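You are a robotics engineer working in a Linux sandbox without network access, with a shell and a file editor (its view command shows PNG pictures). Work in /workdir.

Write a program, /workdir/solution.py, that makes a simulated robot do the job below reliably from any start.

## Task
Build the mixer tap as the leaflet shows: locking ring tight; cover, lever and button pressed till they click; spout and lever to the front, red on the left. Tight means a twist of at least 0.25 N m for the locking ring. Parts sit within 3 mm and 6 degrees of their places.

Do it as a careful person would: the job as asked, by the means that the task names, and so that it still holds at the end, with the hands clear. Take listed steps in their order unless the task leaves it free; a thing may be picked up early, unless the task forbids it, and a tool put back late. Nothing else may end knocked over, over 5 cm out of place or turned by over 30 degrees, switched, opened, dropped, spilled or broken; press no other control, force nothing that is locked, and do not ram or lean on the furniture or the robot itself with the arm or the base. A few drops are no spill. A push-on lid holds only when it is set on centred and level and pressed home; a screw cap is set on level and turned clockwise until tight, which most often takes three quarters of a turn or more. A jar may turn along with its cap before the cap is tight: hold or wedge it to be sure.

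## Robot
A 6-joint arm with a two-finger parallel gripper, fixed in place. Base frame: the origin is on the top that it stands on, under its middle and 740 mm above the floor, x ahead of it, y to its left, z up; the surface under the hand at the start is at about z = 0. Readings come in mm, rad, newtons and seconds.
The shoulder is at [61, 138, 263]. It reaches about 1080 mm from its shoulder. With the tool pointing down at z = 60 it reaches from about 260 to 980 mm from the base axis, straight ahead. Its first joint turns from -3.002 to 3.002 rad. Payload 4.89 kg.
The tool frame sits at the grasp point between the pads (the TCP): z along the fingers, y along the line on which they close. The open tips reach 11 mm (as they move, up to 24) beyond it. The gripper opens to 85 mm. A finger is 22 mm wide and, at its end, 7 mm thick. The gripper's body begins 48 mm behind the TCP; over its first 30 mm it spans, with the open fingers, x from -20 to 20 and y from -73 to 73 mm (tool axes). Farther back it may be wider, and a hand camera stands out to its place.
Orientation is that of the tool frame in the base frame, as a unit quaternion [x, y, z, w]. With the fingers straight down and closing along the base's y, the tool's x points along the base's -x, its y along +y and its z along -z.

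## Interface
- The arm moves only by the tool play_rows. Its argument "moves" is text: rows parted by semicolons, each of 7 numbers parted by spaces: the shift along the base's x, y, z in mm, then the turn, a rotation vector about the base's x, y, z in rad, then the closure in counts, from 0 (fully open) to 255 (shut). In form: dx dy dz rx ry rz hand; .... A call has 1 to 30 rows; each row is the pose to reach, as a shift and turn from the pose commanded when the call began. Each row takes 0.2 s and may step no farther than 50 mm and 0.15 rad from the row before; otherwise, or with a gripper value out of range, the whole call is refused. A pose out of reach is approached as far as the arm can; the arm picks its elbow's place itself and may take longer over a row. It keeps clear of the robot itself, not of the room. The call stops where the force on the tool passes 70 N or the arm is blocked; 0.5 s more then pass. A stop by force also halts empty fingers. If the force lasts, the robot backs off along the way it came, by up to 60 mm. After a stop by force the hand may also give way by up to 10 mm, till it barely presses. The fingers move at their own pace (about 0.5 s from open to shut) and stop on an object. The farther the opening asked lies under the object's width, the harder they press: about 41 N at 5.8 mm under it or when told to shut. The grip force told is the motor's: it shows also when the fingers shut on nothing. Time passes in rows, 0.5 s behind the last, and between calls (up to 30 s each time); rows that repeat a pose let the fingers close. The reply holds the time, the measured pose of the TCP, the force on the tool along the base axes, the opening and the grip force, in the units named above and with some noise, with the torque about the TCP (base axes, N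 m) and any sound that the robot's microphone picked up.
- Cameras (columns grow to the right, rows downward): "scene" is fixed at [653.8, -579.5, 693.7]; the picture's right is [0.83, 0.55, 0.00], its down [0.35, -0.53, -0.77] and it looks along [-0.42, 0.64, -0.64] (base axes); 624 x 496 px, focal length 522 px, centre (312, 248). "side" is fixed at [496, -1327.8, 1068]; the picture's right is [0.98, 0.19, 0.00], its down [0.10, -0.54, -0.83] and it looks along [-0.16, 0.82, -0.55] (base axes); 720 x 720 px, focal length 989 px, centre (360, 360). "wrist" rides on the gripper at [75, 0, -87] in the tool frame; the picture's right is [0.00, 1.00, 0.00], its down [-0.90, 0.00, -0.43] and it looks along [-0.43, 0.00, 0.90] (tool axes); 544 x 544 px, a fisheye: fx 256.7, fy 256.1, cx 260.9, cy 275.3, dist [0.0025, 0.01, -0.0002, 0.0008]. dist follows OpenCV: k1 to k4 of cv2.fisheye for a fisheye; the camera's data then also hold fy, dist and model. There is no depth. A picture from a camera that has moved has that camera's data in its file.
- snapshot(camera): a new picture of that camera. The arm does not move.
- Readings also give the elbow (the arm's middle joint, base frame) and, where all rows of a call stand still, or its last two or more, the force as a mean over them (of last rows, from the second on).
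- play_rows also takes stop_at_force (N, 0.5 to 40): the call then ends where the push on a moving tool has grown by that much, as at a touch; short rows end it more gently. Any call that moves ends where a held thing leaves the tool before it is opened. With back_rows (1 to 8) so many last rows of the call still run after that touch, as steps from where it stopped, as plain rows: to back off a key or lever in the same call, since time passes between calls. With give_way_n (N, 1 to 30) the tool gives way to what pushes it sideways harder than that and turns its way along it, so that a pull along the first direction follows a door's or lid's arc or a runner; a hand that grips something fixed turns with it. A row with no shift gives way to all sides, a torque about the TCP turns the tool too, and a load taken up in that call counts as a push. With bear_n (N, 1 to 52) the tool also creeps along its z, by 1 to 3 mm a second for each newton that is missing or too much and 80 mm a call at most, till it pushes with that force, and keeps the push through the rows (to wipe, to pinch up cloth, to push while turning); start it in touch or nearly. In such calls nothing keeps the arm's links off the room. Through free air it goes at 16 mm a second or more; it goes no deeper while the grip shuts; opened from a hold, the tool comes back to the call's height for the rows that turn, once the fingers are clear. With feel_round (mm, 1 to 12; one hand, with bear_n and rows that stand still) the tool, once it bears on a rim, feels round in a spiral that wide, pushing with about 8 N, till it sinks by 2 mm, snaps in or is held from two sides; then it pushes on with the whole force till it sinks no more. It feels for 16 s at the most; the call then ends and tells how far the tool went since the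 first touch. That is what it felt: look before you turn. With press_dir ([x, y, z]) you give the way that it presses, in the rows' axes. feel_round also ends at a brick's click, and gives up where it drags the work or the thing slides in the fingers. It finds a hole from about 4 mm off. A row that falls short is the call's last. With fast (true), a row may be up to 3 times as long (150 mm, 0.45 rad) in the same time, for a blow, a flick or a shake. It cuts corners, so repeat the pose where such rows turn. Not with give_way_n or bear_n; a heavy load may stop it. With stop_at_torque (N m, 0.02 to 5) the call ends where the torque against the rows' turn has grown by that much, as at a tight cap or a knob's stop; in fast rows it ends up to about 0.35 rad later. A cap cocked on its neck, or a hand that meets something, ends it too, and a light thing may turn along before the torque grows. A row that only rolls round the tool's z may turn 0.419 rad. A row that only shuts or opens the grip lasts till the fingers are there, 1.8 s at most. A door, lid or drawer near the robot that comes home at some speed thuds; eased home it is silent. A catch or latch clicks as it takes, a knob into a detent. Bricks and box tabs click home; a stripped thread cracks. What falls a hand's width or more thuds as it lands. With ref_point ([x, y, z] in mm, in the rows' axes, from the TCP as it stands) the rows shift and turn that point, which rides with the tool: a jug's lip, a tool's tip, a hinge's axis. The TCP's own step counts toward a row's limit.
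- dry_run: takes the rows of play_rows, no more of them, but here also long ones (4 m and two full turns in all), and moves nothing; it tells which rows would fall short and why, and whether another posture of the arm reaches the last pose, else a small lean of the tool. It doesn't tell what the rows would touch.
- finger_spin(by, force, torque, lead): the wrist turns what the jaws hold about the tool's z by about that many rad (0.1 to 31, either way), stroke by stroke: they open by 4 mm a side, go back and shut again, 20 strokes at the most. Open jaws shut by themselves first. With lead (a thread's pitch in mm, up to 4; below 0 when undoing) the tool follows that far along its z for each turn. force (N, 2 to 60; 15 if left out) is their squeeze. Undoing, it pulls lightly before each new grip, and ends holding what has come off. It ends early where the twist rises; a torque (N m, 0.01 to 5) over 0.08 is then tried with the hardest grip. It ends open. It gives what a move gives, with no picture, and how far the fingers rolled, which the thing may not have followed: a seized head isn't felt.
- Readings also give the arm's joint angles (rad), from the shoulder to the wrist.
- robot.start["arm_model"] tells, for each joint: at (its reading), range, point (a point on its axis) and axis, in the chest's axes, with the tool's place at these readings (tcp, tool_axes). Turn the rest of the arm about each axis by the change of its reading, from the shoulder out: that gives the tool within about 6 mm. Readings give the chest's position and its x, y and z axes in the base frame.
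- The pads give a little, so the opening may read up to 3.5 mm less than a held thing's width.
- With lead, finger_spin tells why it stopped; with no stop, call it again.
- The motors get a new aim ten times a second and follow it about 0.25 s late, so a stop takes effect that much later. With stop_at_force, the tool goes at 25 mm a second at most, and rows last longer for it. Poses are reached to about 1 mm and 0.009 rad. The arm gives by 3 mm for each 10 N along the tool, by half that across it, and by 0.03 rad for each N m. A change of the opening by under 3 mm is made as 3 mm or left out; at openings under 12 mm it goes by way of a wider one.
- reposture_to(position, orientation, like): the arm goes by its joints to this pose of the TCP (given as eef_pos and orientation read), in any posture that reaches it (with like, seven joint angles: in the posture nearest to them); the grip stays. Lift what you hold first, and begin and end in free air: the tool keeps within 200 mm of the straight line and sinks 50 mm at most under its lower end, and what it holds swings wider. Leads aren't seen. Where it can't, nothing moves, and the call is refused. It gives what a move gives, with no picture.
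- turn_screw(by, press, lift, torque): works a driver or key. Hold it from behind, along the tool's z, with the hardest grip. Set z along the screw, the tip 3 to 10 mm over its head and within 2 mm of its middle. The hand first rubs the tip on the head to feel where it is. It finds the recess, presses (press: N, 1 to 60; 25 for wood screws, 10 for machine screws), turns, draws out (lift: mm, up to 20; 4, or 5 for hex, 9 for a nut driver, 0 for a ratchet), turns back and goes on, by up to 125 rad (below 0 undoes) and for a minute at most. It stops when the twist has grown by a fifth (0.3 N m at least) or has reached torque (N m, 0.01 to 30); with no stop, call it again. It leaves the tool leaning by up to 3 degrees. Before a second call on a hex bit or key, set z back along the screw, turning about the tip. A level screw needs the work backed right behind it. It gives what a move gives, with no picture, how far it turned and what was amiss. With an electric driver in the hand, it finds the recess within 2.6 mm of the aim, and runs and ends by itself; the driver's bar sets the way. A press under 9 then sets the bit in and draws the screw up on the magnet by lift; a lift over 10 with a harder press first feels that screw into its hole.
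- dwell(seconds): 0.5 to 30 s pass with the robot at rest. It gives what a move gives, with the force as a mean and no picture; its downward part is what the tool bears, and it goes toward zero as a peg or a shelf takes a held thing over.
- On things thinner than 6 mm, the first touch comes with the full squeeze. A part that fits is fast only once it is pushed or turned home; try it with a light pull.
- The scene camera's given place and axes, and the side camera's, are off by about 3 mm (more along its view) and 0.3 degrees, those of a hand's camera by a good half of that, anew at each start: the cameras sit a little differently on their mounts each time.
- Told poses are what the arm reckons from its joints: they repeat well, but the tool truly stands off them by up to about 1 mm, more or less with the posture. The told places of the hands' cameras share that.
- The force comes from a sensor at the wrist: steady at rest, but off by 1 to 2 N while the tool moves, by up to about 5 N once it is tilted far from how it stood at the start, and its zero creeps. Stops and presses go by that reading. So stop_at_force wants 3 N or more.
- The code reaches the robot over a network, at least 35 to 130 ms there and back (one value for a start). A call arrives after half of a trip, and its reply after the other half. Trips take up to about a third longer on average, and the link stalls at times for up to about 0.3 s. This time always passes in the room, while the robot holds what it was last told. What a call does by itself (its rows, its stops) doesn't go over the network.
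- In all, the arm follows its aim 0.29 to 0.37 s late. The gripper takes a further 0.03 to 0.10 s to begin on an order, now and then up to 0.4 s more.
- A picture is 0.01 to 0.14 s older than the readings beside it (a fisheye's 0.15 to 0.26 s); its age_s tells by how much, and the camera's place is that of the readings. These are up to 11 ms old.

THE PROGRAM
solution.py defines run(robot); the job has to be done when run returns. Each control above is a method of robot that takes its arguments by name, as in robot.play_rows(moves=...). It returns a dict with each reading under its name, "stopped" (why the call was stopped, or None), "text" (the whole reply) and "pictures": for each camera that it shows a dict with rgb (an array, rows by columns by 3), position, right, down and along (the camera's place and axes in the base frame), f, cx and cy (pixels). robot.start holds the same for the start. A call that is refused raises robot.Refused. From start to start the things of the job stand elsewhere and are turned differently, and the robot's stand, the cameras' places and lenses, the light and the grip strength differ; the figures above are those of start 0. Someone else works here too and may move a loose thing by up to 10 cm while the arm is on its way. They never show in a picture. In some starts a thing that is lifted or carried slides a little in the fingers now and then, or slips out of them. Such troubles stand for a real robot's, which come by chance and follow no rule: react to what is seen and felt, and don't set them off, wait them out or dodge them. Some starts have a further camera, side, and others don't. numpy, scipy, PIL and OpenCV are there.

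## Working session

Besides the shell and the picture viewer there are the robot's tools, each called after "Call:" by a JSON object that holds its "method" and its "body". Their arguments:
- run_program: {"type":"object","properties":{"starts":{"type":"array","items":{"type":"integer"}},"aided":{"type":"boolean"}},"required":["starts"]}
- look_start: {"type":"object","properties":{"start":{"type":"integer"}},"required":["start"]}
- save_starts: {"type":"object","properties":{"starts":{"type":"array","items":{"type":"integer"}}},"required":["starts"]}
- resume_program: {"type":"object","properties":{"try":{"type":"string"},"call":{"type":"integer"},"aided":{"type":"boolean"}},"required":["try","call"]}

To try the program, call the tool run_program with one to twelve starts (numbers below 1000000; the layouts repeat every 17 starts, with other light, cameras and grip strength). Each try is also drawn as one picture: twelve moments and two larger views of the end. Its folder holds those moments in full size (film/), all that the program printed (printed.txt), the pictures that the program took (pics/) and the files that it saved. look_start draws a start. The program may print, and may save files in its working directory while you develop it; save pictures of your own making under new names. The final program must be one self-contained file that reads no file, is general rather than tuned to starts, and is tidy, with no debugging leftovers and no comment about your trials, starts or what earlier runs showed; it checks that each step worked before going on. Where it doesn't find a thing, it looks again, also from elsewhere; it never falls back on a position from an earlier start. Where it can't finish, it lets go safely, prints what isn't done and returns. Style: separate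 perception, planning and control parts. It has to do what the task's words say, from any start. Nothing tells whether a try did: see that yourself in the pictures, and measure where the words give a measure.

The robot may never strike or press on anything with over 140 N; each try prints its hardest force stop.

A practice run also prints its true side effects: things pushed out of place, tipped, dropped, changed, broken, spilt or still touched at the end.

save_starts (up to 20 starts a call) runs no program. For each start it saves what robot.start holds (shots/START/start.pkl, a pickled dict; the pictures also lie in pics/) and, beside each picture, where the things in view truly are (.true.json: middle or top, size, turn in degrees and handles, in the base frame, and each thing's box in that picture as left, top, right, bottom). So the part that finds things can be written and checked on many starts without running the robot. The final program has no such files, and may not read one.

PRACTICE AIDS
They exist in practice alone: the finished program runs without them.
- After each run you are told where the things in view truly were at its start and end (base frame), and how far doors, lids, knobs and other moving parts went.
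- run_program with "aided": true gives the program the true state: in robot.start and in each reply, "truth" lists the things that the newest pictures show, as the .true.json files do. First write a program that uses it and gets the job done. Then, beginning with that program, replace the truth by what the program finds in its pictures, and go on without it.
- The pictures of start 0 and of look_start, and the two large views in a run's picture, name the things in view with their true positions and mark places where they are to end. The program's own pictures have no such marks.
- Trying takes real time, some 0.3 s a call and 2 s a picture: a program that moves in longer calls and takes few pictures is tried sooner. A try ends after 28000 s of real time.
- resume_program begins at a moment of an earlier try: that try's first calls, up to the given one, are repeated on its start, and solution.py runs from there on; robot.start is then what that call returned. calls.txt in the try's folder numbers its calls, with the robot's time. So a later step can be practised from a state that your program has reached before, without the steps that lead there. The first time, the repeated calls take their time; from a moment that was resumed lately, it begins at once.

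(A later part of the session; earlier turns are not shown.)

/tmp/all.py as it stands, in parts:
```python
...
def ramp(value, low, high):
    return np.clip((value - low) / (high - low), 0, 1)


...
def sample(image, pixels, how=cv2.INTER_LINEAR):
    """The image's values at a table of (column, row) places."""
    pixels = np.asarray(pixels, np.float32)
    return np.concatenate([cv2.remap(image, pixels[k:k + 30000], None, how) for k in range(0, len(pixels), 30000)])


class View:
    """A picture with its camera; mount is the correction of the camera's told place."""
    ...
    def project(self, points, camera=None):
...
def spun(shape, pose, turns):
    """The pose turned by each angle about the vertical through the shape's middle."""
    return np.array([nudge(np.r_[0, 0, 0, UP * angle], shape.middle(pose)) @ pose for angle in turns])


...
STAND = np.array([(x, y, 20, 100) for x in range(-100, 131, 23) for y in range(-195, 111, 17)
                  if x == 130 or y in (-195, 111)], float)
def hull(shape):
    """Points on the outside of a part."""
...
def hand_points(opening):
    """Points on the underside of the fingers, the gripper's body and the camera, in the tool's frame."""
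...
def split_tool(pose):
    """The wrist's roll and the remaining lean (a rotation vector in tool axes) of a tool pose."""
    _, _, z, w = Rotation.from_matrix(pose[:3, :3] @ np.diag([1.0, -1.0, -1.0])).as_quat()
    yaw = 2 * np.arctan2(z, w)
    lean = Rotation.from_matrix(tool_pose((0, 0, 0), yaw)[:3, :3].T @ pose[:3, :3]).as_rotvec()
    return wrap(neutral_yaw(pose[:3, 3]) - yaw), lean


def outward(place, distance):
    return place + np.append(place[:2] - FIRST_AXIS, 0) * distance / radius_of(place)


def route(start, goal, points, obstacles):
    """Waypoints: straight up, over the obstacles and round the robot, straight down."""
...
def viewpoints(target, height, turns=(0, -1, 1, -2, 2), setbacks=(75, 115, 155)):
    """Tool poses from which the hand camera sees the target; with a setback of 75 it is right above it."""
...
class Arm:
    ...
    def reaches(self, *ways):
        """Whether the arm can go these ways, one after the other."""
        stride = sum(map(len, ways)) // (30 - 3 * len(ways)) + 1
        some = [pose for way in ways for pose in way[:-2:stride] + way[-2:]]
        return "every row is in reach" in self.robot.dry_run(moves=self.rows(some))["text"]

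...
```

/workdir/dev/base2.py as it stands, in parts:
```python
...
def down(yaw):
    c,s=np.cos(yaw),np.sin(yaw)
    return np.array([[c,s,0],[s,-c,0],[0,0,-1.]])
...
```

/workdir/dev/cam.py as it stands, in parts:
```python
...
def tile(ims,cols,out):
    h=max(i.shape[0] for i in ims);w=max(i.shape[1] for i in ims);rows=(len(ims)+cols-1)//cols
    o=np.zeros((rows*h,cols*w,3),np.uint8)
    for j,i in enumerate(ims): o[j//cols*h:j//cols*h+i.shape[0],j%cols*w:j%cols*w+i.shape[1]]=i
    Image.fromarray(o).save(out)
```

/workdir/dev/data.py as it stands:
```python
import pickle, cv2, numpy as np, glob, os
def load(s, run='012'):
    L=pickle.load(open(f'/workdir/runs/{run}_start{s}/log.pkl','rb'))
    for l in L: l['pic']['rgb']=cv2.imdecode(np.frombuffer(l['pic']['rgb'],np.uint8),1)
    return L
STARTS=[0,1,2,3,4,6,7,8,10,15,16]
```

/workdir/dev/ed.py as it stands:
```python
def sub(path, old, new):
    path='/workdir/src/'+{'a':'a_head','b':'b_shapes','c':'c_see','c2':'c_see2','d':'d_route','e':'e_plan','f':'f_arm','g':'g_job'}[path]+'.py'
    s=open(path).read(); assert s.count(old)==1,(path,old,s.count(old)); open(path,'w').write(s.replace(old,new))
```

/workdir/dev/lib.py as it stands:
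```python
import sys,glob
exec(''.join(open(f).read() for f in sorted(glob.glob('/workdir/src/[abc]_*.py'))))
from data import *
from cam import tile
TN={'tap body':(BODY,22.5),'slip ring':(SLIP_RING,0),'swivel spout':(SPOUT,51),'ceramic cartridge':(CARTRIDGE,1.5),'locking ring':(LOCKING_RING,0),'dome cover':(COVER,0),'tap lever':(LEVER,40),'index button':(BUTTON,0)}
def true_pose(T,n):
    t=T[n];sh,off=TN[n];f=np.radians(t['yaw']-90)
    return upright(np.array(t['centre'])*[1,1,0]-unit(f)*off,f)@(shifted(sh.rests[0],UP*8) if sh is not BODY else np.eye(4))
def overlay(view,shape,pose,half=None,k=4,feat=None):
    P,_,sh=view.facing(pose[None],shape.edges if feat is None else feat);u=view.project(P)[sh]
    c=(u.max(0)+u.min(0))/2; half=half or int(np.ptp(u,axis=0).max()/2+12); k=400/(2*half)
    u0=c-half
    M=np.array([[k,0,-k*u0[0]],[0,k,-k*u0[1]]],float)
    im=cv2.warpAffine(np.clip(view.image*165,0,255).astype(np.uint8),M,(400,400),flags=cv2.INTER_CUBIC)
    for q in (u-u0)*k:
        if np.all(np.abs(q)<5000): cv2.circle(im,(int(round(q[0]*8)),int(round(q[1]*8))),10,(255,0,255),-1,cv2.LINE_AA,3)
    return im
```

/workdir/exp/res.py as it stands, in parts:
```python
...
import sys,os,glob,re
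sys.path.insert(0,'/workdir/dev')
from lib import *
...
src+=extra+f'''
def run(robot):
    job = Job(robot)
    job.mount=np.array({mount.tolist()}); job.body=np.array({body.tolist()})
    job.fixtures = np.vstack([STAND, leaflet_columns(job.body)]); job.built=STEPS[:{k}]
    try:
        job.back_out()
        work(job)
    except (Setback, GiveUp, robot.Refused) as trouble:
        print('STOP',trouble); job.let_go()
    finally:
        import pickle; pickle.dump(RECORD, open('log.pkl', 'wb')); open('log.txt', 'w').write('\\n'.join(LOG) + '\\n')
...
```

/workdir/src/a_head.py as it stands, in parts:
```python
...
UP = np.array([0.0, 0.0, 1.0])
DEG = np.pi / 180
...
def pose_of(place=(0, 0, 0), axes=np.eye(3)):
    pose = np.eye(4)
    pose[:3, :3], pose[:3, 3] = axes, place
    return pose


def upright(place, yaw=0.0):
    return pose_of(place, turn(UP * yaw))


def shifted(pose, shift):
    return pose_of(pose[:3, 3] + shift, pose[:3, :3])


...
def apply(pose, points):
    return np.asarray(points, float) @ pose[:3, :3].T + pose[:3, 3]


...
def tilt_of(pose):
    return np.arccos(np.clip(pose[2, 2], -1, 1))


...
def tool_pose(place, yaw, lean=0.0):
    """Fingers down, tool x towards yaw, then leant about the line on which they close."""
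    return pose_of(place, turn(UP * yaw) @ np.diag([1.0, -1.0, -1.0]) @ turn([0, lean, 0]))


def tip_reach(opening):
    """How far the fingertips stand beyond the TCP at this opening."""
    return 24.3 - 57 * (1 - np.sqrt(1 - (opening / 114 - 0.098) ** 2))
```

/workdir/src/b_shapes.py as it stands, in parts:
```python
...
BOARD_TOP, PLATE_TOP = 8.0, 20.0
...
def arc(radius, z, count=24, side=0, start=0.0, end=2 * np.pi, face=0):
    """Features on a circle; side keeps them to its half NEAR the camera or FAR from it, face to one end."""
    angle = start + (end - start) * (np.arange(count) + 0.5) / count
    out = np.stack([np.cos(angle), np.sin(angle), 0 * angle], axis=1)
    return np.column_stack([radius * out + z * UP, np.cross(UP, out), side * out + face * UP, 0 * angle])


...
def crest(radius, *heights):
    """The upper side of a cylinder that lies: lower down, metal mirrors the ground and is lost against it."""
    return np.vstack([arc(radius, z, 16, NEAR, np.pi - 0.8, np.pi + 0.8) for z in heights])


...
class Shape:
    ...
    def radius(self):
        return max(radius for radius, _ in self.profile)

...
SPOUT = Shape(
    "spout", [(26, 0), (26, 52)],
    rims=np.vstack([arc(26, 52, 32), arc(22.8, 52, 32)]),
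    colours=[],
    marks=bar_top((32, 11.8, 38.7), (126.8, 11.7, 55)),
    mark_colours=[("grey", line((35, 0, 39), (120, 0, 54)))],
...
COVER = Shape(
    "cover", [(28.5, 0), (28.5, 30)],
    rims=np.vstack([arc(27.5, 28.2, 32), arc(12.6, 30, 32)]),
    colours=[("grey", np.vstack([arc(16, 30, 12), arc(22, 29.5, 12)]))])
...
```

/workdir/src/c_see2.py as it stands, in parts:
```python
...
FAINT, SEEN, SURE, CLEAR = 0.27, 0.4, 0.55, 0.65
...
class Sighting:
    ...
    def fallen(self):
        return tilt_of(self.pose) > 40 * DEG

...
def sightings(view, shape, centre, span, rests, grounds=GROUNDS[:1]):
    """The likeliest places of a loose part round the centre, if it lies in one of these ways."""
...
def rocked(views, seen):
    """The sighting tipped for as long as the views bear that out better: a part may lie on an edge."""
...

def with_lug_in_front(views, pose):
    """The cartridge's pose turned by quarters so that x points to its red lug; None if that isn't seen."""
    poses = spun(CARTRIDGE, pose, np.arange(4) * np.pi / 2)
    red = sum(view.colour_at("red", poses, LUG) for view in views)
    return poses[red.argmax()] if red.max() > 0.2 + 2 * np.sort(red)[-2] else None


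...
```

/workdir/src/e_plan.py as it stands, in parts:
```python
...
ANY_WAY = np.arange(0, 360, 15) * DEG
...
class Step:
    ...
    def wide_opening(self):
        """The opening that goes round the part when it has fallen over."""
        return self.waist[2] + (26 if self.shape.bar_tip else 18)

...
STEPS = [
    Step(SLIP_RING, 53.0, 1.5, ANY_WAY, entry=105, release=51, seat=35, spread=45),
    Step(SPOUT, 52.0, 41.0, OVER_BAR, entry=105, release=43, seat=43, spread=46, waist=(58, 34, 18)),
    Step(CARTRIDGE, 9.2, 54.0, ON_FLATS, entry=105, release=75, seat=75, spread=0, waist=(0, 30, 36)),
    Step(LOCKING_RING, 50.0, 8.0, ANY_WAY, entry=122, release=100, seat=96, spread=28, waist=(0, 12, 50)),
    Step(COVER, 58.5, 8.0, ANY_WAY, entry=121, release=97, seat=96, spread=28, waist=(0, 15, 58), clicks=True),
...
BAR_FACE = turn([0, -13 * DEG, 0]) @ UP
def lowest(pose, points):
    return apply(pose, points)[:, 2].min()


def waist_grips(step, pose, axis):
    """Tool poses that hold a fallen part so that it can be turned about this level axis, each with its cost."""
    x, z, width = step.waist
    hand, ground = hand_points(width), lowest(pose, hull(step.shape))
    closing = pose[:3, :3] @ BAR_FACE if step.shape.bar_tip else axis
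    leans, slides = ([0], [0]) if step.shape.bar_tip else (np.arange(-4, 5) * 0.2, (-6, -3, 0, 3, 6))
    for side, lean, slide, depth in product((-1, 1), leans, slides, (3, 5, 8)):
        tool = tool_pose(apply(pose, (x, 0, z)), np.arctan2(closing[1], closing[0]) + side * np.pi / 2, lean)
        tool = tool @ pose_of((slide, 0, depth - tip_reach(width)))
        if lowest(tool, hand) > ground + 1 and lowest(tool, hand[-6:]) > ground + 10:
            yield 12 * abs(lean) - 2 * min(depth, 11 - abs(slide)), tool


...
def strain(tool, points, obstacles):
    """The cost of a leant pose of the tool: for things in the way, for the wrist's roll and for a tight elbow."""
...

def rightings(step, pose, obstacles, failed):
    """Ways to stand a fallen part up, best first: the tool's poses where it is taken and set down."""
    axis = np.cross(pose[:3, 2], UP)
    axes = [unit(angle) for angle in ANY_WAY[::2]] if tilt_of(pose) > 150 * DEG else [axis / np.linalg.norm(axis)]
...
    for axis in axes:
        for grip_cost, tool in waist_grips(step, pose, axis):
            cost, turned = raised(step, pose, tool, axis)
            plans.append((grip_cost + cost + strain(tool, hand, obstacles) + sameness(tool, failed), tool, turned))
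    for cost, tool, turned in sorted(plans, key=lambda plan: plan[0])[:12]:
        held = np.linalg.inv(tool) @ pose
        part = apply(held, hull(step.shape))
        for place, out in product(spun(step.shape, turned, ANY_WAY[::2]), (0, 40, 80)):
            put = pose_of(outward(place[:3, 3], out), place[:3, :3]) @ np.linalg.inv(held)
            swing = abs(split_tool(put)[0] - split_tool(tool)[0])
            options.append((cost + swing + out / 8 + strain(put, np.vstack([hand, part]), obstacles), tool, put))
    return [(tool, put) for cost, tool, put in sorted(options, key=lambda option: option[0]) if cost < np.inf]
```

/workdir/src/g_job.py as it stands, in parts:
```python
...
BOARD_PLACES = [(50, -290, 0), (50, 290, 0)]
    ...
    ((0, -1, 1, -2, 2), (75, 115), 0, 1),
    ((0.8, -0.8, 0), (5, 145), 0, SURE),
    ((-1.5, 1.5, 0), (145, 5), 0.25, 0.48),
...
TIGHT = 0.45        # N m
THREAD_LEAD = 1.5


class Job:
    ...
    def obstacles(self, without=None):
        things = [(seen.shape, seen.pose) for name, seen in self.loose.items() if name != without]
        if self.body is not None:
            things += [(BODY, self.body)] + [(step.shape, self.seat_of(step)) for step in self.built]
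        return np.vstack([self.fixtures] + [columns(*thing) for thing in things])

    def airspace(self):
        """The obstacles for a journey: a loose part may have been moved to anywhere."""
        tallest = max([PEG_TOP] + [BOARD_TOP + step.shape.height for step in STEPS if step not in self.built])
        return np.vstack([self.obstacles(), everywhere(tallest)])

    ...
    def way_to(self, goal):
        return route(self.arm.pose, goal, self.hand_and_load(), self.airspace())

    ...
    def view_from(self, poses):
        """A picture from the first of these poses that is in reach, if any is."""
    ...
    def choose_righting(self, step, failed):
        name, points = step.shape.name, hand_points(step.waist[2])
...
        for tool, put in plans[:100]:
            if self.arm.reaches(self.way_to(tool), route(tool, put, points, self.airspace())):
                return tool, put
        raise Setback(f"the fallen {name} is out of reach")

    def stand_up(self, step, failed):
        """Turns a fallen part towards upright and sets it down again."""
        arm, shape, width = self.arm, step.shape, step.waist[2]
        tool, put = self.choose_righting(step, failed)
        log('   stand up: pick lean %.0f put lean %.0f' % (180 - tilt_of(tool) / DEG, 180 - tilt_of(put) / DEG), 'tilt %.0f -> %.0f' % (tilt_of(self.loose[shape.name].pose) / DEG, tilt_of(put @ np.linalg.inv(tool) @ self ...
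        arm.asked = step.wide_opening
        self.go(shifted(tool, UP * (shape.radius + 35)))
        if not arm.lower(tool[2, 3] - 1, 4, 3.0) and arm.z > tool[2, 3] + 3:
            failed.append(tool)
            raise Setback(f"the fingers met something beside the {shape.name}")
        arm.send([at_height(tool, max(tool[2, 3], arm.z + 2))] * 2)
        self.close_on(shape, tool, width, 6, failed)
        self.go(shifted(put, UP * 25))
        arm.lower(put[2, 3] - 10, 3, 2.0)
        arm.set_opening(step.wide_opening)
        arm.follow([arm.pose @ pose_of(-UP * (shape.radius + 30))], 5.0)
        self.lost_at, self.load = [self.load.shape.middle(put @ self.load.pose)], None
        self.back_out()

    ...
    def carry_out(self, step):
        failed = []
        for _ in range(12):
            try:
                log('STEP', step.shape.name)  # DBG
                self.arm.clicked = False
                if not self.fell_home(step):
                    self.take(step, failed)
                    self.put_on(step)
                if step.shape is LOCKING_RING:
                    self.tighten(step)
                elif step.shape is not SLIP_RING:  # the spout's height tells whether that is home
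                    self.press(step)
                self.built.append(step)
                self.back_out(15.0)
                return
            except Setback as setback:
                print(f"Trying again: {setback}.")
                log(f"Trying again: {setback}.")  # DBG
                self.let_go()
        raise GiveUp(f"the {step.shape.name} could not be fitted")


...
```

```bash
cd /workdir && grep -A14 "stand up" runs/028_start33/log.txt | cut -c1-130; cd dev; python3 - <<'EOF'
from lib import *
L=load(33,'028')
R=[l for l in L if l['tag']=='spot']
ims=[]
for l in R[3:6]:
    v=View(l['pic'],l['mount'])
    ims.append(overlay(v,SPOUT.fallen[0],l['pose'],half=110))
tile(ims,3,'/workdir/pics/v7.png')
EOF
```

```text
   stand up: pick lean 0 put lean 60 tilt 68 -> 8 [ 0.  -0.  16.2  1. ]
      t181 [306.7 216.9 103.8] F[ 0.1 -0.4  0.1] w43.9 
      t186 [307.1 217.1  41.7] F[0.2 0.1 0.3] w43.9 
      t187 [307.  217.1  43.6] F[ 0.   0.3 -0.1] w43.9 
      t189 [307.  217.1  43. ] F[0.3 0.2 0.4] w22.8 
      t192 [302.8 211.9  68.2] F[ 1.4  2.6 -1. ] w22.8 
      t193 [302.7 211.8  68.4] F[ 1.6  2.6 -1.1] w22.8 
      t195 [302.7 211.6  60.7] F[ 1.5  2.6 -1.2] w22.8 stopped in row 6: FORCE; 's line, as far along as the tool got
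      t196 [302.7 211.5  60.8] F[1.  1.8 2.1] w43.9 
      t200 [334.2 249.   88.5] F[1.5 2.4 1. ] w43.9 
      t202 [334.1 248.4 147.2] F[1.4 2.7 1.4] w43.9 
      t205 [372.4 214.8 250.4] F[ 0.1  0.4 -0.2] w85.2 
      picture
   TRUTH swivel spout [314.0, 216.0, 27.0] -> [298.0, 202.0, 27.0] yaw -104.0 -105.0 tilt 54
   search spout [300. 196.  33.] []
```

View /workdir/pics/v7.png

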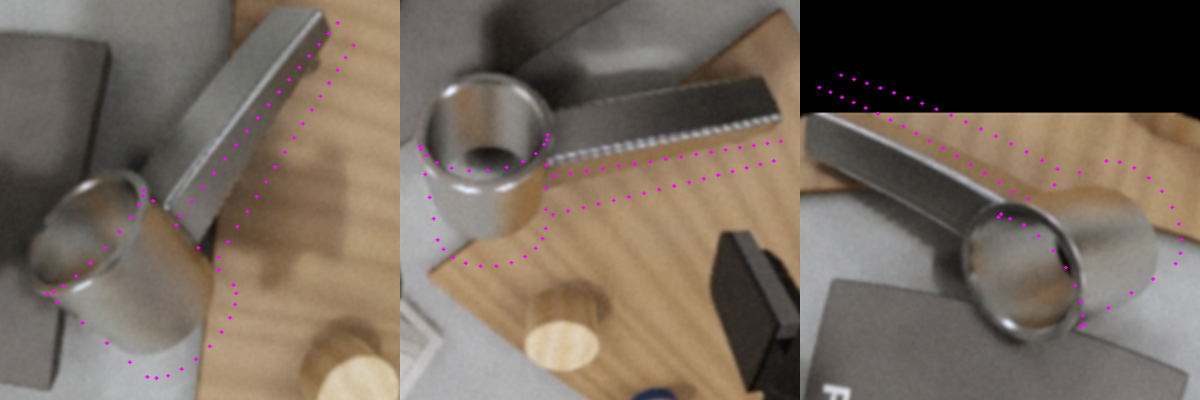

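```bash
cd /workdir && python3 - <<'EOF'
import sys; sys.path.insert(0,'/workdir/dev')
from ed import sub
sub('c2','''def with_lug_in_front(views, pose):''','''def bare_places(view, centre, radius):
    """The places on a board, round its centre, where the picture shows least within this radius."""
    places = centre + np.array(list(product(range(-75, 76, 25), range(-75, 76, 25), [BOARD_TOP])))
    disc = np.vstack([arc(size, 0, 40)[:, :3] for size in np.linspace(1, radius, 12)])
    edges = np.linalg.norm(sample(view.edges, view.project(places[:, None] + disc)), axis=2)
    return places[np.argsort((edges ** 3).mean(axis=1))[:8]]


def with_lug_in_front(views, pose):''')
sub('e','def rightings(step, pose, obstacles, failed):\n    """Ways to stand a fallen part up, best first: the tool\'s poses where it is taken and set down."""',
 'def rightings(step, pose, places, obstacles, failed):\n    """Ways to stand a fallen part up at one of the places, best first: where the tool takes it and sets it down."""')
sub('e','''    hand, plans, options = hand_points(step.wide_opening), [], []
''','''    hand, outside, plans, options = hand_points(step.wide_opening), hull(step.shape), [], []
''')
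sub('e','''        part = apply(held, hull(step.shape))
        for place, out in product(spun(step.shape, turned, ANY_WAY[::2]), (0, 40, 80)):
            put = pose_of(outward(place[:3, 3], out), place[:3, :3]) @ np.linalg.inv(held)
            swing = abs(split_tool(put)[0] - split_tool(tool)[0])
            options.append((cost + swing + out / 8 + strain(put, np.vstack([hand, part]), obstacles), tool, put))
''','''        points = np.vstack([hand, apply(held, outside)])
        for spin, place in product(spun(step.shape, turned, ANY_WAY[::2]), places):
            foot = np.append(apply(spin, UP * step.shape.height / 2)[:2], lowest(pose, outside))
            put = shifted(spin, place - foot) @ np.linalg.inv(held)
            swing = abs(split_tool(put)[0] - split_tool(tool)[0])
            options.append((cost + swing + strain(put, points, obstacles), tool, put))
''')
sub('g','''        name, points = step.shape.name, hand_points(step.waist[2])
        plans = rightings(step, self.loose[name].pose, self.obstacles(without=name), failed)
        for tool, put in plans[:100]:
            if self.arm.reaches(self.way_to(tool), route(tool, put, points, self.airspace())):
''','''        name, points = step.shape.name, hand_points(step.waist[2])
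        seen = self.loose[name]
        board = min(apply(self.body, BOARD_PLACES), key=lambda place: np.linalg.norm(place - seen.middle))
        view = self.view_from(viewpoints(board, 250))
        places = bare_places(view, board, step.shape.radius + 12) if view else []
        for tool, put in rightings(step, seen.pose, places, self.obstacles(without=name), failed)[:100]:
            if self.arm.reaches(self.way_to(tool), route(tool, put, points, self.airspace())):
''')
sub('g','((0.8, -0.8, 0), (5, 145), 0, SURE),','((0.8, -0.8, 0), (5, 145), 0.12, SURE),')
sub('g','Turns a fallen part towards upright and sets it down again.','Turns a fallen part towards upright and sets it down on a bare part of a board.')
EOF
cd dev && python3 - <<'EOF'
from lib import *
ims=[]
for s in (20,33,35,22):
    L=load(s,'023')
    for l in [l for l in L if l['tag']=='survey'][:2]:
        v=View(l['pic'],l['mount']); P=bare_places(v,l['place'],36)
        im=np.clip(v.image*150,0,255).astype(np.uint8).copy()
        for p in P:
            cv2.polylines(im,[v.project(p+arc(24,0,20)[:,:3]).astype(np.int32)],True,(255,0,255),1)
        ims.append(np.ascontiguousarray(im[:400,70:470]))
tile(ims,4,'/workdir/pics/v7.png')
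EOF
```

```text
(no output)
```

View /workdir/pics/v7.png

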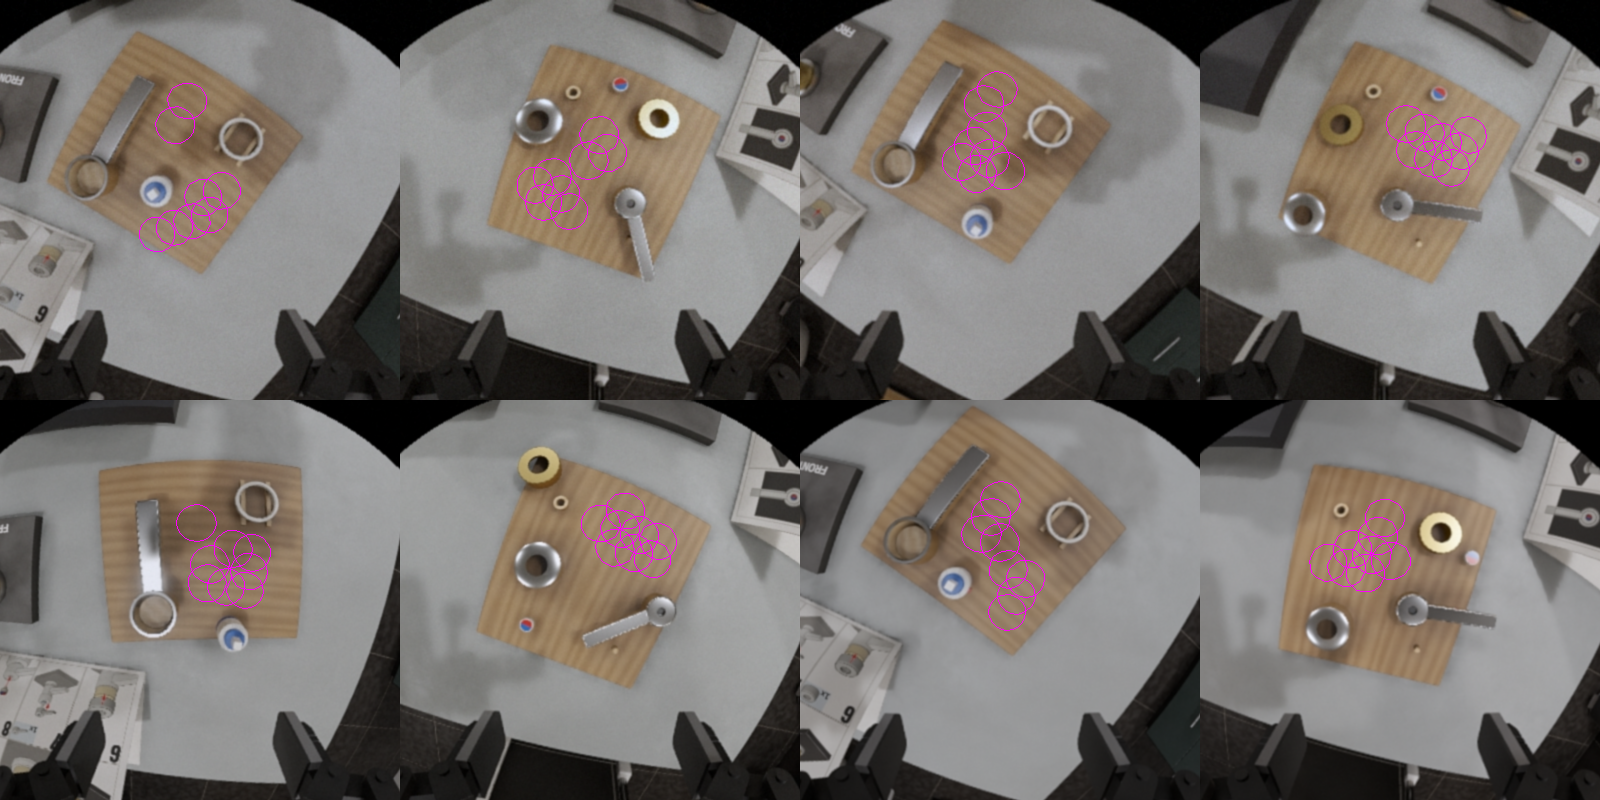

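```bash
cd /workdir && sed -i "s/^def run(robot):/OTHER_PLACES=[]\ndef run(robot):/" exp/res.py && python3 exp/res.py 023 33 1 exp/topple2.py
```

```text
(no output)
```

Call:
{"method": "resume_program", "body": {"try": "026_start33", "call": 73, "aided": true}}

```text
start 33: the program ran to its end; ended at 1103 s after 411 calls; force stops 0; side effects: none; picture: runs/029_start33/film.png
truly, at the start (base frame, mm): slip ring middle [226.0, 396.0, 19.0], turned -83.0 degrees; swivel spout middle [323.0, 282.0, 35.0], turned -83.0 degrees; ceramic cartridge middle [372.0, 405.0, 44.0], turned 92.0 degrees; locking ring middle [234.0, -193.0, 21.0], turned 112.0 degrees; dome cover middle [234.0, -311.0, 23.0], turned 151.0 degrees; tap lever middle [372.0, -240.0, 30.0], turned 111.0 degrees; index button middle [319.0, -108.0, 16.0], turned -101.0 degrees; spout board middle [293.0, 339.0, 19.0], turned -83.0 degrees; tap body middle [331.0, 80.0, 53.0], turned -90.0 degrees; leaflet middle [551.0, 63.0, 133.0], turned -91.0 degrees
truly, at the end (base frame, mm): slip ring middle [353.0, 80.0, 39.0], turned -135.0 degrees; swivel spout middle [357.0, 369.0, 28.0], turned -179.0 degrees; ceramic cartridge middle [373.0, 406.0, 44.0], turned 97.0 degrees; locking ring middle [234.0, -193.0, 21.0], turned 112.0 degrees; dome cover middle [234.0, -311.0, 23.0], turned 151.0 degrees; tap lever middle [372.0, -240.0, 30.0], turned 111.0 degrees; index button middle [319.0, -108.0, 16.0], turned -101.0 degrees; spout board middle [294.0, 338.0, 19.0], turned -83.0 degrees; tap body middle [331.0, 80.0, 53.0], turned -90.0 degrees; leaflet middle [551.0, 63.0, 133.0], turned -91.0 degrees
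Trying again: the spout does not stay standing.
Trying again: the fingers met something beside the spout.
Trying again: the fingers met something beside the spout.
Trying again: the fingers met something beside the spout.
Trying again: the fingers met something beside the spout.
Trying again: the fingers met something beside the spout.
Trying again: the fingers met something beside the spout.
Trying again: the fingers met something beside the spout.
Trying again: the fingers met something beside the spout.
Trying again: the fingers met something beside the spout.
Trying again: the fingers met something beside the spout.
Trying again: the fingers met something beside the spout.
STOP the spout could not be fitted
```

```bash
cd /workdir; grep -v "^      " runs/029_start33/log.txt | cut -c1-130 | head -60
```

```text
survey {'cover': ([235, -311, 38], 0.77), 'locking ring': ([235, -194, 33], 0.72), 'button': ([321, -108, 22], 0.68), 'cartridge':
STEP spout
   search spout [373. 289.   8.] [([315, 214, 23], 80, 0.59)]
   spot spout 0.48 [314.4 212.8  26.9] tilt 69.6 [0.55, 0.48] [-0.2 0.2 9.1 | -9.9 3.8 -0.8]
   spot spout 0.51 [313.4 212.6  27.8] tilt 67.8 [0.57, 0.51, 0.42] [-1.6 0.3 11.8 | -12.3 3.8 -1.5]
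   stand up: pick lean 0 put lean 60 tilt 68 -> 8 [ 0.   0.  16.2  1. ]
   TRUTH swivel spout [314.0, 216.0, 27.0] -> [223.0, 336.0, 28.0] yaw -104.0 -19.0 tilt 90
   search spout [230. 343.  42.] [([225, 331, 23], 86, 0.48), ([222, 332, 25], 90, 0.45)]
   spot spout 0.60 [224.8 331.6  27.3] tilt 88.1 [0.65, 0.6] [0.6 1.0 -0.5 | 3.4 3.9 0.9]
   stand up: pick lean 0 put lean 64 tilt 88 -> 24 [-0.  -0.  16.2  1. ]
   TRUTH swivel spout [223.0, 336.0, 28.0] -> [268.0, 338.0, 29.0] yaw -19.0 -32.0 tilt 90
   search spout [281. 353.  46.] [([266, 335, 28], 90, 0.44)]
   spot spout 0.66 [268.  335.2  26.5] tilt 92.6 [0.67, 0.66] [2.2 0.8 -0.2 | 1.2 -3.4 1.0]
   stand up: pick lean 0 put lean 63 tilt 93 -> 30 [-0.   0.  16.2  1. ]
   TRUTH swivel spout [268.0, 338.0, 29.0] -> [224.0, 423.0, 30.0] yaw -32.0 -15.0 tilt 90
   search spout [231. 439.  47.] [([225, 419, 29], 90, 0.49), ([226, 419, 28], 90, 0.49)]
   spot spout 0.61 [225.5 418.6  29.2] tilt 87.9 [0.61, 0.61] [0.2 -0.5 1.5 | -2.5 -0.4 0.1]
   stand up: pick lean 0 put lean 64 tilt 88 -> 24 [-0.   0.  16.2  1. ]
   TRUTH swivel spout [224.0, 423.0, 30.0] -> [167.0, 315.0, 26.0] yaw -15.0 -33.0 tilt 90
   search spout [181. 326.  46.] [([158, 314, 26], 89, 0.42)]
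   spot spout 0.67 [167.4 310.3  23.9] tilt 88.7 [0.69, 0.67] [9.2 -4.9 -4.1 | 1.1 2.6 -1.2]
   stand up: pick lean 0 put lean 65 tilt 89 -> 24 [ 0.  -0.  16.2  1. ]
   TRUTH swivel spout [167.0, 315.0, 26.0] -> [218.0, 352.0, 28.0] yaw -33.0 -42.0 tilt 90
   search spout [233. 363.  45.] [([210, 354, 30], 89, 0.51), ([216, 349, 28], 90, 0.5)]
   spot spout 0.64 [216.4 349.   25.3] tilt 89.1 [0.66, 0.64] [5.9 -4.5 1.0 | -4.4 -4.4 -0.6]
   stand up: pick lean 0 put lean 65 tilt 89 -> 24 [ 0.   0.  16.2  1. ]
Trying again: the spout does not stay standing.
STEP spout
   TRUTH swivel spout [218.0, 352.0, 28.0] -> [255.0, 398.0, 30.0] yaw -42.0 -63.0 tilt 90
   search spout [263. 396.  45.] [([253, 394, 29], 89, 0.51)]
   spot spout 0.55 [251.2 395.7  29. ] tilt 88.0 [0.59, 0.55] [-1.9 2.1 6.2 | -6.3 -1.5 -0.3]
   stand up: pick lean 0 put lean 64 tilt 88 -> 24 [ 0.   0.  16.2  1. ]
   TRUTH swivel spout [255.0, 398.0, 30.0] -> [292.0, 492.0, 26.0] yaw -63.0 -89.0 tilt 90
   search spout [301. 486.  46.] [([287, 491, 26], 89, 0.63)]
   spot spout 0.48 [287.9 490.9  28.2] tilt 89.8 [0.54, 0.48] [1.1 -0.5 0.4 | 2.1 -0.8 0.6]
   spot spout 0.48 [288.5 490.7  25.5] tilt 89.4 [0.5, 0.47, 0.48] [1.2 -0.3 0.2 | -0.7 -0.5 0.1]
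   spot spout 0.49 [288.2 490.4  24.8] tilt 89.4 [0.49, 0.47, 0.5, 0.51] [1.2 -0.4 0.8 | -2.2 -0.5 0.3]
   stand up: pick lean 0 put lean 65 tilt 89 -> 24 [ 0.   0.  16.2  1. ]
   TRUTH swivel spout [292.0, 492.0, 26.0] -> [357.0, 368.0, 28.0] yaw -89.0 -179.0 tilt 90
   search spout [355. 356.  46.] [([356, 375, 25], 85, 0.5)]
   spot spout 0.45 [355.6 374.2  27. ] tilt 88.9 [0.58, 0.45] [-1.0 -1.7 -0.9 | -4.0 -1.5 1.3]
   spot spout 0.57 [355.5 374.1  26. ] tilt 88.0 [0.57, 0.45, 0.61] [-0.6 -1.3 -0.4 | -3.2 0.0 0.5]
   stand up: pick lean 0 put lean 64 tilt 88 -> 24 [ 0.   0.  16.2  1. ]
Trying again: the fingers met something beside the spout.
STEP spout
   spot spout 0.46 [356.8 374.6  26.2] tilt 89.0 [0.56, 0.46] [0.7 -0.3 -1.4 | -0.9 -1.4 1.1]
   spot spout 0.58 [354.8 374.1  24.9] tilt 88.4 [0.58, 0.42, 0.61] [-0.7 -0.1 -1.0 | -0.4 0.3 0.1]
   stand up: pick lean 0 put lean 64 tilt 88 -> 24 [-0.   0.  16.2  1. ]
Trying again: the fingers met something beside the spout.
STEP spout
   spot spout 0.46 [357.5 374.1  26.8] tilt 88.5 [0.54, 0.46] [2.2 -0.5 -0.0 | -0.1 -2.2 0.6]
   spot spout 0.59 [355.7 374.   25.3] tilt 87.5 [0.59, 0.46, 0.63] [1.0 -0.0 1.3 | 0.9 0.7 -0.2]
   stand up: pick lean 0 put lean 64 tilt 88 -> 24 [-0.   0.  21.2  1. ]
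Trying again: the fingers met something beside the spout.
STEP spout
   spot spout 0.44 [355.7 373.9  27.2] tilt 88.7 [0.56, 0.44] [-0.6 -0.4 -1.2 | -1.2 -3.1 0.6]
   spot spout 0.56 [356.1 373.8  26.2] tilt 88.9 [0.56, 0.44, 0.64] [-0.1 -0.3 -1.5 | -1.4 -2.2 0.3]
   stand up: pick lean 0 put lean 65 tilt 89 -> 24 [ 0.  -0.  21.2  1. ]
Trying again: the fingers met something beside the spout.
STEP spout
```

```bash
cd /workdir && python3 - <<'EOF'
import sys; sys.path.insert(0,'/workdir/dev')
from ed import sub
sub('e','waist=(58, 34, 18)','waist=(0, 48, 52)')
sub('e','return self.waist[2] + (26 if self.shape.bar_tip else 18)','return self.waist[2] + (26 if self.waist[0] else 18)')
sub('e','''    closing = pose[:3, :3] @ BAR_FACE if step.shape.bar_tip else axis
    leans, slides = ([0], [0]) if step.shape.bar_tip else (np.arange(-4, 5) * 0.2, (-6, -3, 0, 3, 6))
    for side, lean, slide, depth in product((-1, 1), leans, slides, (3, 5, 8)):
        tool = tool_pose(apply(pose, (x, 0, z)), np.arctan2(closing[1], closing[0]) + side * np.pi / 2, lean)
        tool = tool @ pose_of((slide, 0, depth - tip_reach(width)))
        if lowest(tool, hand) > ground + 1 and lowest(tool, hand[-6:]) > ground + 10:
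            yield 12 * abs(lean) - 2 * min(depth, 11 - abs(slide)), tool
''','''    by_bar = x > 0
    closing = pose[:3, :3] @ BAR_FACE if by_bar else axis
    leans, slides = ([0], (-10, 0, 10)) if by_bar else (np.arange(-4, 5) * 0.2, (-6, -3, 0, 3, 6))
    for side, lean, slide, depth in product((-1, 1), leans, slides, (3, 5, 8)):
        tool = tool_pose(apply(pose, (x, 0, z)), np.arctan2(closing[1], closing[0]) + side * np.pi / 2, lean)
        tool = tool @ pose_of((slide, 0, depth - tip_reach(width)))
        on_bar = step.shape is SPOUT and lowest(np.linalg.inv(pose) @ tool, hand[:12]) < step.tips
        if lowest(tool, hand) > ground + 1 and lowest(tool, hand[-6:]) > ground + 10 and not on_bar:
            yield 12 * abs(lean) - 2 * min(depth, 11 - abs(slide)), tool
''')
sub('e','([0], (-10, 0, 10))','([0], (-7, 0, 7))')
sub('g','for _ in range(12):','for _ in range(TRIES):')
sub('g','THREAD_LEAD = 1.5\n','THREAD_LEAD = 1.5\nTRIES = 12          # for each step\n')
EOF
sed -i "s/^OTHER_PLACES=\[\]/OTHER_PLACES=[]; TRIES=2/" exp/res.py; python3 exp/res.py 023 33 1 exp/topple2.py
cat > /tmp/t.py <<'EOF'
import glob,time
exec(''.join(open(f).read() for f in sorted(glob.glob('/workdir/src/[a-e]_*.py'))))
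step=STEPS[1]
for yaw in (0,1.5,3):
    pose=upright((330,330,8),yaw)@SPOUT.fallen[0].rests[0]
    t0=time.time(); P=rightings(step,pose,[np.array([300.,340,8]),np.array([350.,380,8])],STAND,[])
    tool,put=P[0]; print(len(P),'%.1fs'%(time.time()-t0),180-tilt_of(tool)/DEG,180-tilt_of(put)/DEG,tilt_of(put@np.linalg.inv(tool)@pose)/DEG,(np.linalg.inv(tool)@pose@[0,0,48,1]).round(1))
EOF
python3 /tmp/t.py
```

```text
288 0.2s 0.0 89.99999999999999 0.0 [-6.   0.  12.5  1. ]
288 0.2s 34.377467707849405 55.62253229215061 1.2074182697257333e-06 [ 6.   0.  15.5  1. ]
288 0.2s 34.377467707849405 55.62253229215058 0.0 [ 6.   0.  15.5  1. ]
```

```bash
cd /workdir && python3 - <<'EOF'
import sys; sys.path.insert(0,'/workdir/dev')
from ed import sub
sub('e','''        drop = max(lowest(pose, outside) + 1 - lowest(turned @ np.linalg.inv(pose) @ tool, hand), 0)
        if tilt * DEG < tilt_of(pose) - 0.5 and drop < 10:
            options.append((0.6 * tilt + 3 * drop, shifted(turned, UP * drop)))
''','''        put = turned @ np.linalg.inv(pose) @ tool
        drop = max(lowest(pose, outside) + 1 - lowest(put, hand), 0)
        if tilt * DEG < tilt_of(pose) - 0.5 and drop < 10:
            options.append((0.6 * tilt + 3 * drop + 25 * max(2.1 - tilt_of(put), 0), shifted(turned, UP * drop)))
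''')
EOF
python3 /tmp/t.py; python3 exp/res.py 023 33 1 exp/topple2.py
```

```text
288 0.2s 22.918311805232918 67.08168819476707 0.0 [-6.   0.  15.5  1. ]
288 0.2s 34.377467707849405 55.62253229215061 1.2074182697257333e-06 [ 6.   0.  15.5  1. ]
288 0.2s 34.377467707849405 55.62253229215058 0.0 [ 6.   0.  15.5  1. ]
```

Call:
{"method": "resume_program", "body": {"try": "026_start33", "call": 73, "aided": true}}

```text
start 33: the program ran to its end; ended at 626 s after 334 calls; force stops 0; side effects: none; picture: runs/030_start33/film.png
truly, at the start (base frame, mm): slip ring middle [226.0, 396.0, 19.0], turned -83.0 degrees; swivel spout middle [323.0, 282.0, 35.0], turned -83.0 degrees; ceramic cartridge middle [372.0, 405.0, 44.0], turned 92.0 degrees; locking ring middle [234.0, -193.0, 21.0], turned 112.0 degrees; dome cover middle [234.0, -311.0, 23.0], turned 151.0 degrees; tap lever middle [372.0, -240.0, 30.0], turned 111.0 degrees; index button middle [319.0, -108.0, 16.0], turned -101.0 degrees; spout board middle [293.0, 339.0, 19.0], turned -83.0 degrees; tap body middle [331.0, 80.0, 53.0], turned -90.0 degrees; leaflet middle [551.0, 63.0, 133.0], turned -91.0 degrees
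truly, at the end (base frame, mm): slip ring middle [353.0, 80.0, 39.0], turned -135.0 degrees; swivel spout middle [302.0, 80.0, 70.0], turned -90.0 degrees; ceramic cartridge middle [372.0, 406.0, 44.0], turned 92.0 degrees; locking ring middle [223.0, -194.0, 33.0], turned 90.0 degrees; dome cover middle [221.0, -314.0, 37.0], turned 90.0 degrees; tap lever middle [372.0, -240.0, 30.0], turned 111.0 degrees; index button middle [319.0, -108.0, 16.0], turned -101.0 degrees; lever board middle [314.0, -210.0, 11.0], turned -90.0 degrees; leaflet middle [551.0, 63.0, 133.0], turned -91.0 degrees
truly, parts that move: dehumidifier key slides from 0 (shut) to 3 (open) mm: -0 at the start, -0 to -0 on the way, -0 at the end
Trying again: the fingers met something beside the spout.
locking ring no topple
cover the cover is nowhere to be seen
```

```bash
cd /workdir; grep -v "^      " runs/030_start33/log.txt | grep -v "^   spot\|^   above\|^   sett" | cut -c1-130 | head -60
```

```text
survey {'cover': ([235, -311, 38], 0.76), 'locking ring': ([235, -194, 33], 0.71), 'button': ([321, -108, 22], 0.68), 'cartridge':
STEP spout
   search spout [373. 289.   8.] [([315, 215, 25], 79, 0.6)]
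   stand up: pick lean 0 put lean 70 tilt 70 -> 0 [-6.  -0.  15.5  1. ]
Trying again: the fingers met something beside the spout.
STEP spout
   stand up: pick lean 0 put lean 69 tilt 69 -> 0 [-6.   0.  15.5  1. ]
   TRUTH swivel spout [314.0, 216.0, 27.0] -> [208.0, 324.0, 24.0] yaw -104.0 -95.0 tilt 23
   search spout [206. 319.  40.] [([246, 321, 64], 24, 0.81), ([246, 321, 62], 23, 0.81)]
   grip yaw 80 lean 0 room 95.1
   TRUTH swivel spout [208.0, 324.0, 24.0] -> [303.0, 80.0, 151.0] yaw -95.0 -90.0 tilt 0
   plate 0.57 [-0.1 0.2 0.0 | 0.0 0.0 0.1]
   hand spout kept 0.66 [0.3 -0.9 0.2 | 0.0 -0.1 0.1] slid 0.66 [0.1 -0.7 0.5 | -0.0 0.2 -0.0]
   aim off [-0.02 -0.04] goal z 104.7
   lowered gap 0.9
   top gap 0.2
   TRUTH swivel spout [303.0, 80.0, 151.0] -> [302.0, 80.0, 70.0] yaw -90.0 -90.0 tilt 1
TOPPLE locking ring 90 cost 8
   TRUTH locking ring [234.0, -193.0, 21.0] -> [223.0, -194.0, 33.0] yaw 112.0 90.0 tilt 90
   search locking ring [ 235. -194.    8.] [([222, -194, 27], 84, 0.63)]
TOPPLE cover 90 cost 8
   TRUTH dome cover [234.0, -311.0, 23.0] -> [221.0, -314.0, 37.0] yaw 151.0 90.0 tilt 90
   search cover [ 235. -311.    8.] [([202, -513, 36], 90, 0.68), ([438, -513, 38], 90, 0.55)]
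   search cover [306. 370.   0.] []
   search cover [ 303. -210.    0.] []
   search cover [ 235. -311.    8.] [([202, -518, 34], 92, 0.7), ([207, -509, 25], 83, 0.63), ([378, -492, 37], 89, 0.5)]
   search cover [306. 370.   0.] [([381, 574, 41], 91, 0.51), ([293, 181, 35], 90, 0.47)]
   search cover [ 303. -210.    0.] [([492, -341, 39], 89, 0.52)]
```

```bash
cd /workdir && python3 - <<'EOF'
import sys; sys.path.insert(0,'/workdir/dev')
from ed import sub
sub('c','''    }
    maps["painted"]''','''        "gleam": ramp(cv2.dilate(value, np.ones((25, 25))), 1.15, 1.4),
    }
    maps["painted"]''')
sub('b','''[("grey", crest(28.5, 5, 22))]),''','''[("grey", crest(28.5, 5, 22)), ("gleam", crest(28.5, 14)[4:12])]),''')
EOF
cat > dev/v9.py <<'EOF'
from lib import *
for run in ('030','026','021'):
  for l in load(33,run):
    if l['shape']=='cover' and l['tag'] in('survey','data'):
        t=l['truth']['dome cover']; c=np.array(t['centre'])
        if t['tilt']<80: continue
        v=View(l['pic'],l['mount'])
        place=l.get('place',c)
        if np.linalg.norm((place-c)[:2])>190: continue
        F=sorted([rocked([v],o) for o in sightings(v,COVER.fallen[0],place,200 if l['tag']=='survey' else 25,COVER.fallen[0].rests)],key=lambda o:-o.score)
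        print(run,l['tag'],[(int(np.linalg.norm((o.middle-c)[:2])),round(o.score,2)) for o in F])
EOF
cd dev; python3 v9.py
```

```text
030 data [(6, 0.34), (6, 0.3)]
030 data [(13, 0.53), (1, 0.47)]
030 data [(2, 0.46), (10, 0.32)]
030 data [(0, 0.57), (8, 0.34)]
030 data [(10, 0.28)]
030 survey [(199, 0.36), (166, 0.34), (180, 0.33)]
030 survey [(327, 0.55), (316, 0.52), (326, 0.41)]
030 survey [(0, 0.42), (178, 0.36), (165, 0.32)]
030 survey [(312, 0.45), (306, 0.45), (322, 0.45)]
026 data [(9, 0.42)]
026 data [(0, 0.46), (12, 0.45), (12, 0.31)]
026 data [(0, 0.43)]
026 data [(2, 0.62), (9, 0.34)]
026 data []
026 survey [(164, 0.34), (178, 0.33), (190, 0.32)]
021 data [(9, 0.4), (4, 0.35)]
021 data [(13, 0.52), (1, 0.46), (8, 0.34)]
021 data [(1, 0.42), (11, 0.33)]
021 data [(1, 0.55), (5, 0.36)]
021 data []
021 survey [(138, 0.39), (179, 0.34), (187, 0.31)]
021 survey [(325, 0.54), (319, 0.49), (326, 0.44)]
021 survey [(327, 0.53), (7, 0.43), (326, 0.42)]
021 survey [(325, 0.53), (317, 0.5), (6, 0.4)]
021 survey [(327, 0.55), (318, 0.49), (7, 0.42)]
021 survey [(324, 0.49), (325, 0.43), (7, 0.41)]
```

```bash
cd /workdir && python3 exp/res.py 016 20 6
```

```text
(no output)
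```

Call:
{"method": "resume_program", "body": {"try": "016_start20", "call": 310, "aided": true}}

```text
start 20: the program ran to its end; ended at 690 s after 48 calls; force stops 0; side effects: none; picture: runs/031_start20/film.png
truly, at the start (base frame, mm): slip ring middle [-10.0, 363.0, 19.0], turned -54.0 degrees; swivel spout middle [130.0, 310.0, 35.0], turned -54.0 degrees; ceramic cartridge middle [107.0, 387.0, 44.0], turned 105.0 degrees; locking ring middle [452.0, 57.0, 21.0], turned -39.0 degrees; dome cover middle [400.0, -72.0, 23.0], turned -169.0 degrees; tap lever middle [575.0, -20.0, 30.0], turned 82.0 degrees; index button middle [395.0, 34.0, 16.0], turned -10.0 degrees; spout board middle [77.0, 345.0, 19.0], turned -54.0 degrees; leaflet middle [440.0, 341.0, 133.0], turned -45.0 degrees; tap body middle [283.0, 184.0, 53.0], turned -45.0 degrees
truly, at the end (base frame, mm): slip ring middle [301.0, 200.0, 39.0], turned -91.0 degrees; swivel spout middle [264.0, 164.0, 70.0], turned -46.0 degrees; ceramic cartridge middle [300.0, 199.0, 111.0], turned -45.0 degrees; locking ring middle [300.0, 200.0, 108.0], turned -5.0 degrees; dome cover middle [300.0, 200.0, 111.0], turned -93.0 degrees; tap lever middle [272.0, 172.0, 153.0], turned -45.0 degrees; index button middle [363.0, -15.0, 16.0], turned -39.0 degrees; lever board middle [477.0, -25.0, 11.0], turned -45.0 degrees; tap body middle [284.0, 184.0, 53.0], turned -46.0 degrees; leaflet middle [440.0, 341.0, 133.0], turned -45.0 degrees
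Trying again: the fingers met something beside the button.
Trying again: the fingers met something beside the button.
STOP the button could not be fitted
```

```bash
cd /workdir; grep -v "^      " runs/031_start20/log.txt | grep -v "^   above\|^   sett" | cut -c1-130 | head -50; python3 exp/res.py 017 29 6
```

```text
survey {}
STEP button
   search button [ 59. 370.   0.] []
   search button [470. -39.   0.] [([364, -16, 16], 179, 0.78)]
   spot button 0.74 [363.5 -14.7  16.2] tilt 178.1 [0.74, 0.79] [-0.7 1.0 0.3 | -0.8 -0.9 3.2]
   stand up: pick lean 0 put lean 68 tilt 178 -> 111 [-6.  -0.  21.2  1. ]
Trying again: the fingers met something beside the button.
STEP button
   spot button 0.74 [363.6 -14.7  15.9] tilt 179.5 [0.74, 0.79] [-0.1 0.1 -0.3 | 1.1 0.9 -6.6]
   stand up: pick lean 0 put lean 69 tilt 179 -> 111 [-6.   0.  21.2  1. ]
Trying again: the fingers met something beside the button.
```

Call:
{"method": "resume_program", "body": {"try": "017_start29", "call": 215, "aided": true}}

```text
start 29: the program ran to its end; ended at 536 s after 74 calls; force stops 0; side effects: none; picture: runs/032_start29/film.png
truly, at the start (base frame, mm): slip ring middle [245.0, 264.0, 19.0], turned -96.0 degrees; swivel spout middle [316.0, 131.0, 35.0], turned -95.0 degrees; ceramic cartridge middle [363.0, 209.0, 44.0], turned -21.0 degrees; locking ring middle [291.0, -370.0, 21.0], turned -15.0 degrees; dome cover middle [231.0, -510.0, 23.0], turned 98.0 degrees; tap lever middle [350.0, -485.0, 30.0], turned -90.0 degrees; index button middle [387.0, -427.0, 16.0], turned 160.0 degrees; leaflet middle [552.0, -120.0, 133.0], turned -90.0 degrees; tap body middle [331.0, -120.0, 53.0], turned -90.0 degrees
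truly, at the end (base frame, mm): slip ring middle [353.0, -120.0, 39.0], turned -134.0 degrees; swivel spout middle [302.0, -120.0, 70.0], turned -90.0 degrees; ceramic cartridge middle [352.0, -120.0, 111.0], turned -89.0 degrees; locking ring middle [353.0, -120.0, 108.0], turned 36.0 degrees; dome cover middle [353.0, -120.0, 111.0], turned -134.0 degrees; tap lever middle [314.0, -120.0, 153.0], turned -90.0 degrees; index button middle [354.0, -120.0, 160.0], turned -91.0 degrees; tap body middle [331.0, -120.0, 53.0], turned -89.0 degrees; leaflet middle [552.0, -120.0, 133.0], turned -90.0 degrees; lever board middle [320.0, -405.0, 11.0], turned -90.0 degrees; spout board middle [299.0, 193.0, 19.0], turned -95.0 degrees
built
```

```bash
cd /workdir; grep -v "^      " runs/032_start29/log.txt | grep -v "^   above\|^   sett" | cut -c1-130 | head -40
```

```text
survey {}
STEP button
   search button [304. 171.   0.] []
   search button [ 304. -409.    0.] [([354, -382, 15], 75, 0.53), ([354, -382, 13], 74, 0.52), ([256, -334, 15], 180, 0.51)]
   spot button 0.61 [ 353.4 -382.8   17.3] tilt 67.7 [0.61, 0.63] [-0.3 -0.1 3.2 | -1.6 -10.6 4.6]
   stand up: pick lean 34 put lean 33 tilt 68 -> 0 [ 0.  -0.  21.2  1. ]
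   TRUTH index button [351.0, -381.0, 17.0] -> [379.0, -410.0, 16.0] yaw -177.0 149.0 tilt 0
   search button [ 380. -410.   17.] [([380, -409, 23], 0, 0.77), ([378, -408, 19], 30, 0.71), ([255, -334, 15], 179, 0.46)]
   spot button 0.87 [ 380.  -409.4   23.2] tilt 0.3 [0.92, 0.87] [0.2 -0.6 0.4 | -0.1 -0.3 -0.8]
   grip yaw 0 lean 0 room 18.0
   TRUTH index button [379.0, -410.0, 16.0] -> [354.0, -120.0, 186.0] yaw 149.0 -66.0 tilt 3
   plate 0.54 [0.3 -0.1 -0.0 | -0.0 0.0 0.5]
   hand button kept 0.73 [-1.6 -0.1 -1.2 | 0.1 -0.1 -25.6] slid 0.73 [1.3 -0.3 -2.6 | -1.0 6.0 -21.4]
   plate 0.48 [-0.3 -0.2 0.0 | -0.0 0.0 0.0]
   hand button kept 0.78 [0.2 0.3 0.1 | -0.0 -0.0 0.3] slid 0.78 [-0.1 0.3 0.2 | -0.0 -0.4 0.4]
   aim off [-0.11 -0.48] goal z 183.3
   lowered gap 4.8
   felt gap 0.1
   TRUTH index button [353.0, -119.0, 185.0] -> [354.0, -120.0, 160.0] yaw -91.0 -91.0 tilt 0
   plate 0.48 [-0.7 0.1 0.0 | 0.0 -0.0 0.0]
   plate 0.46 [0.5 -0.7 0.0 | 0.0 -0.0 0.0]
   swing spout 0.79 -0.4
   swing button 0.87 -0.8
```

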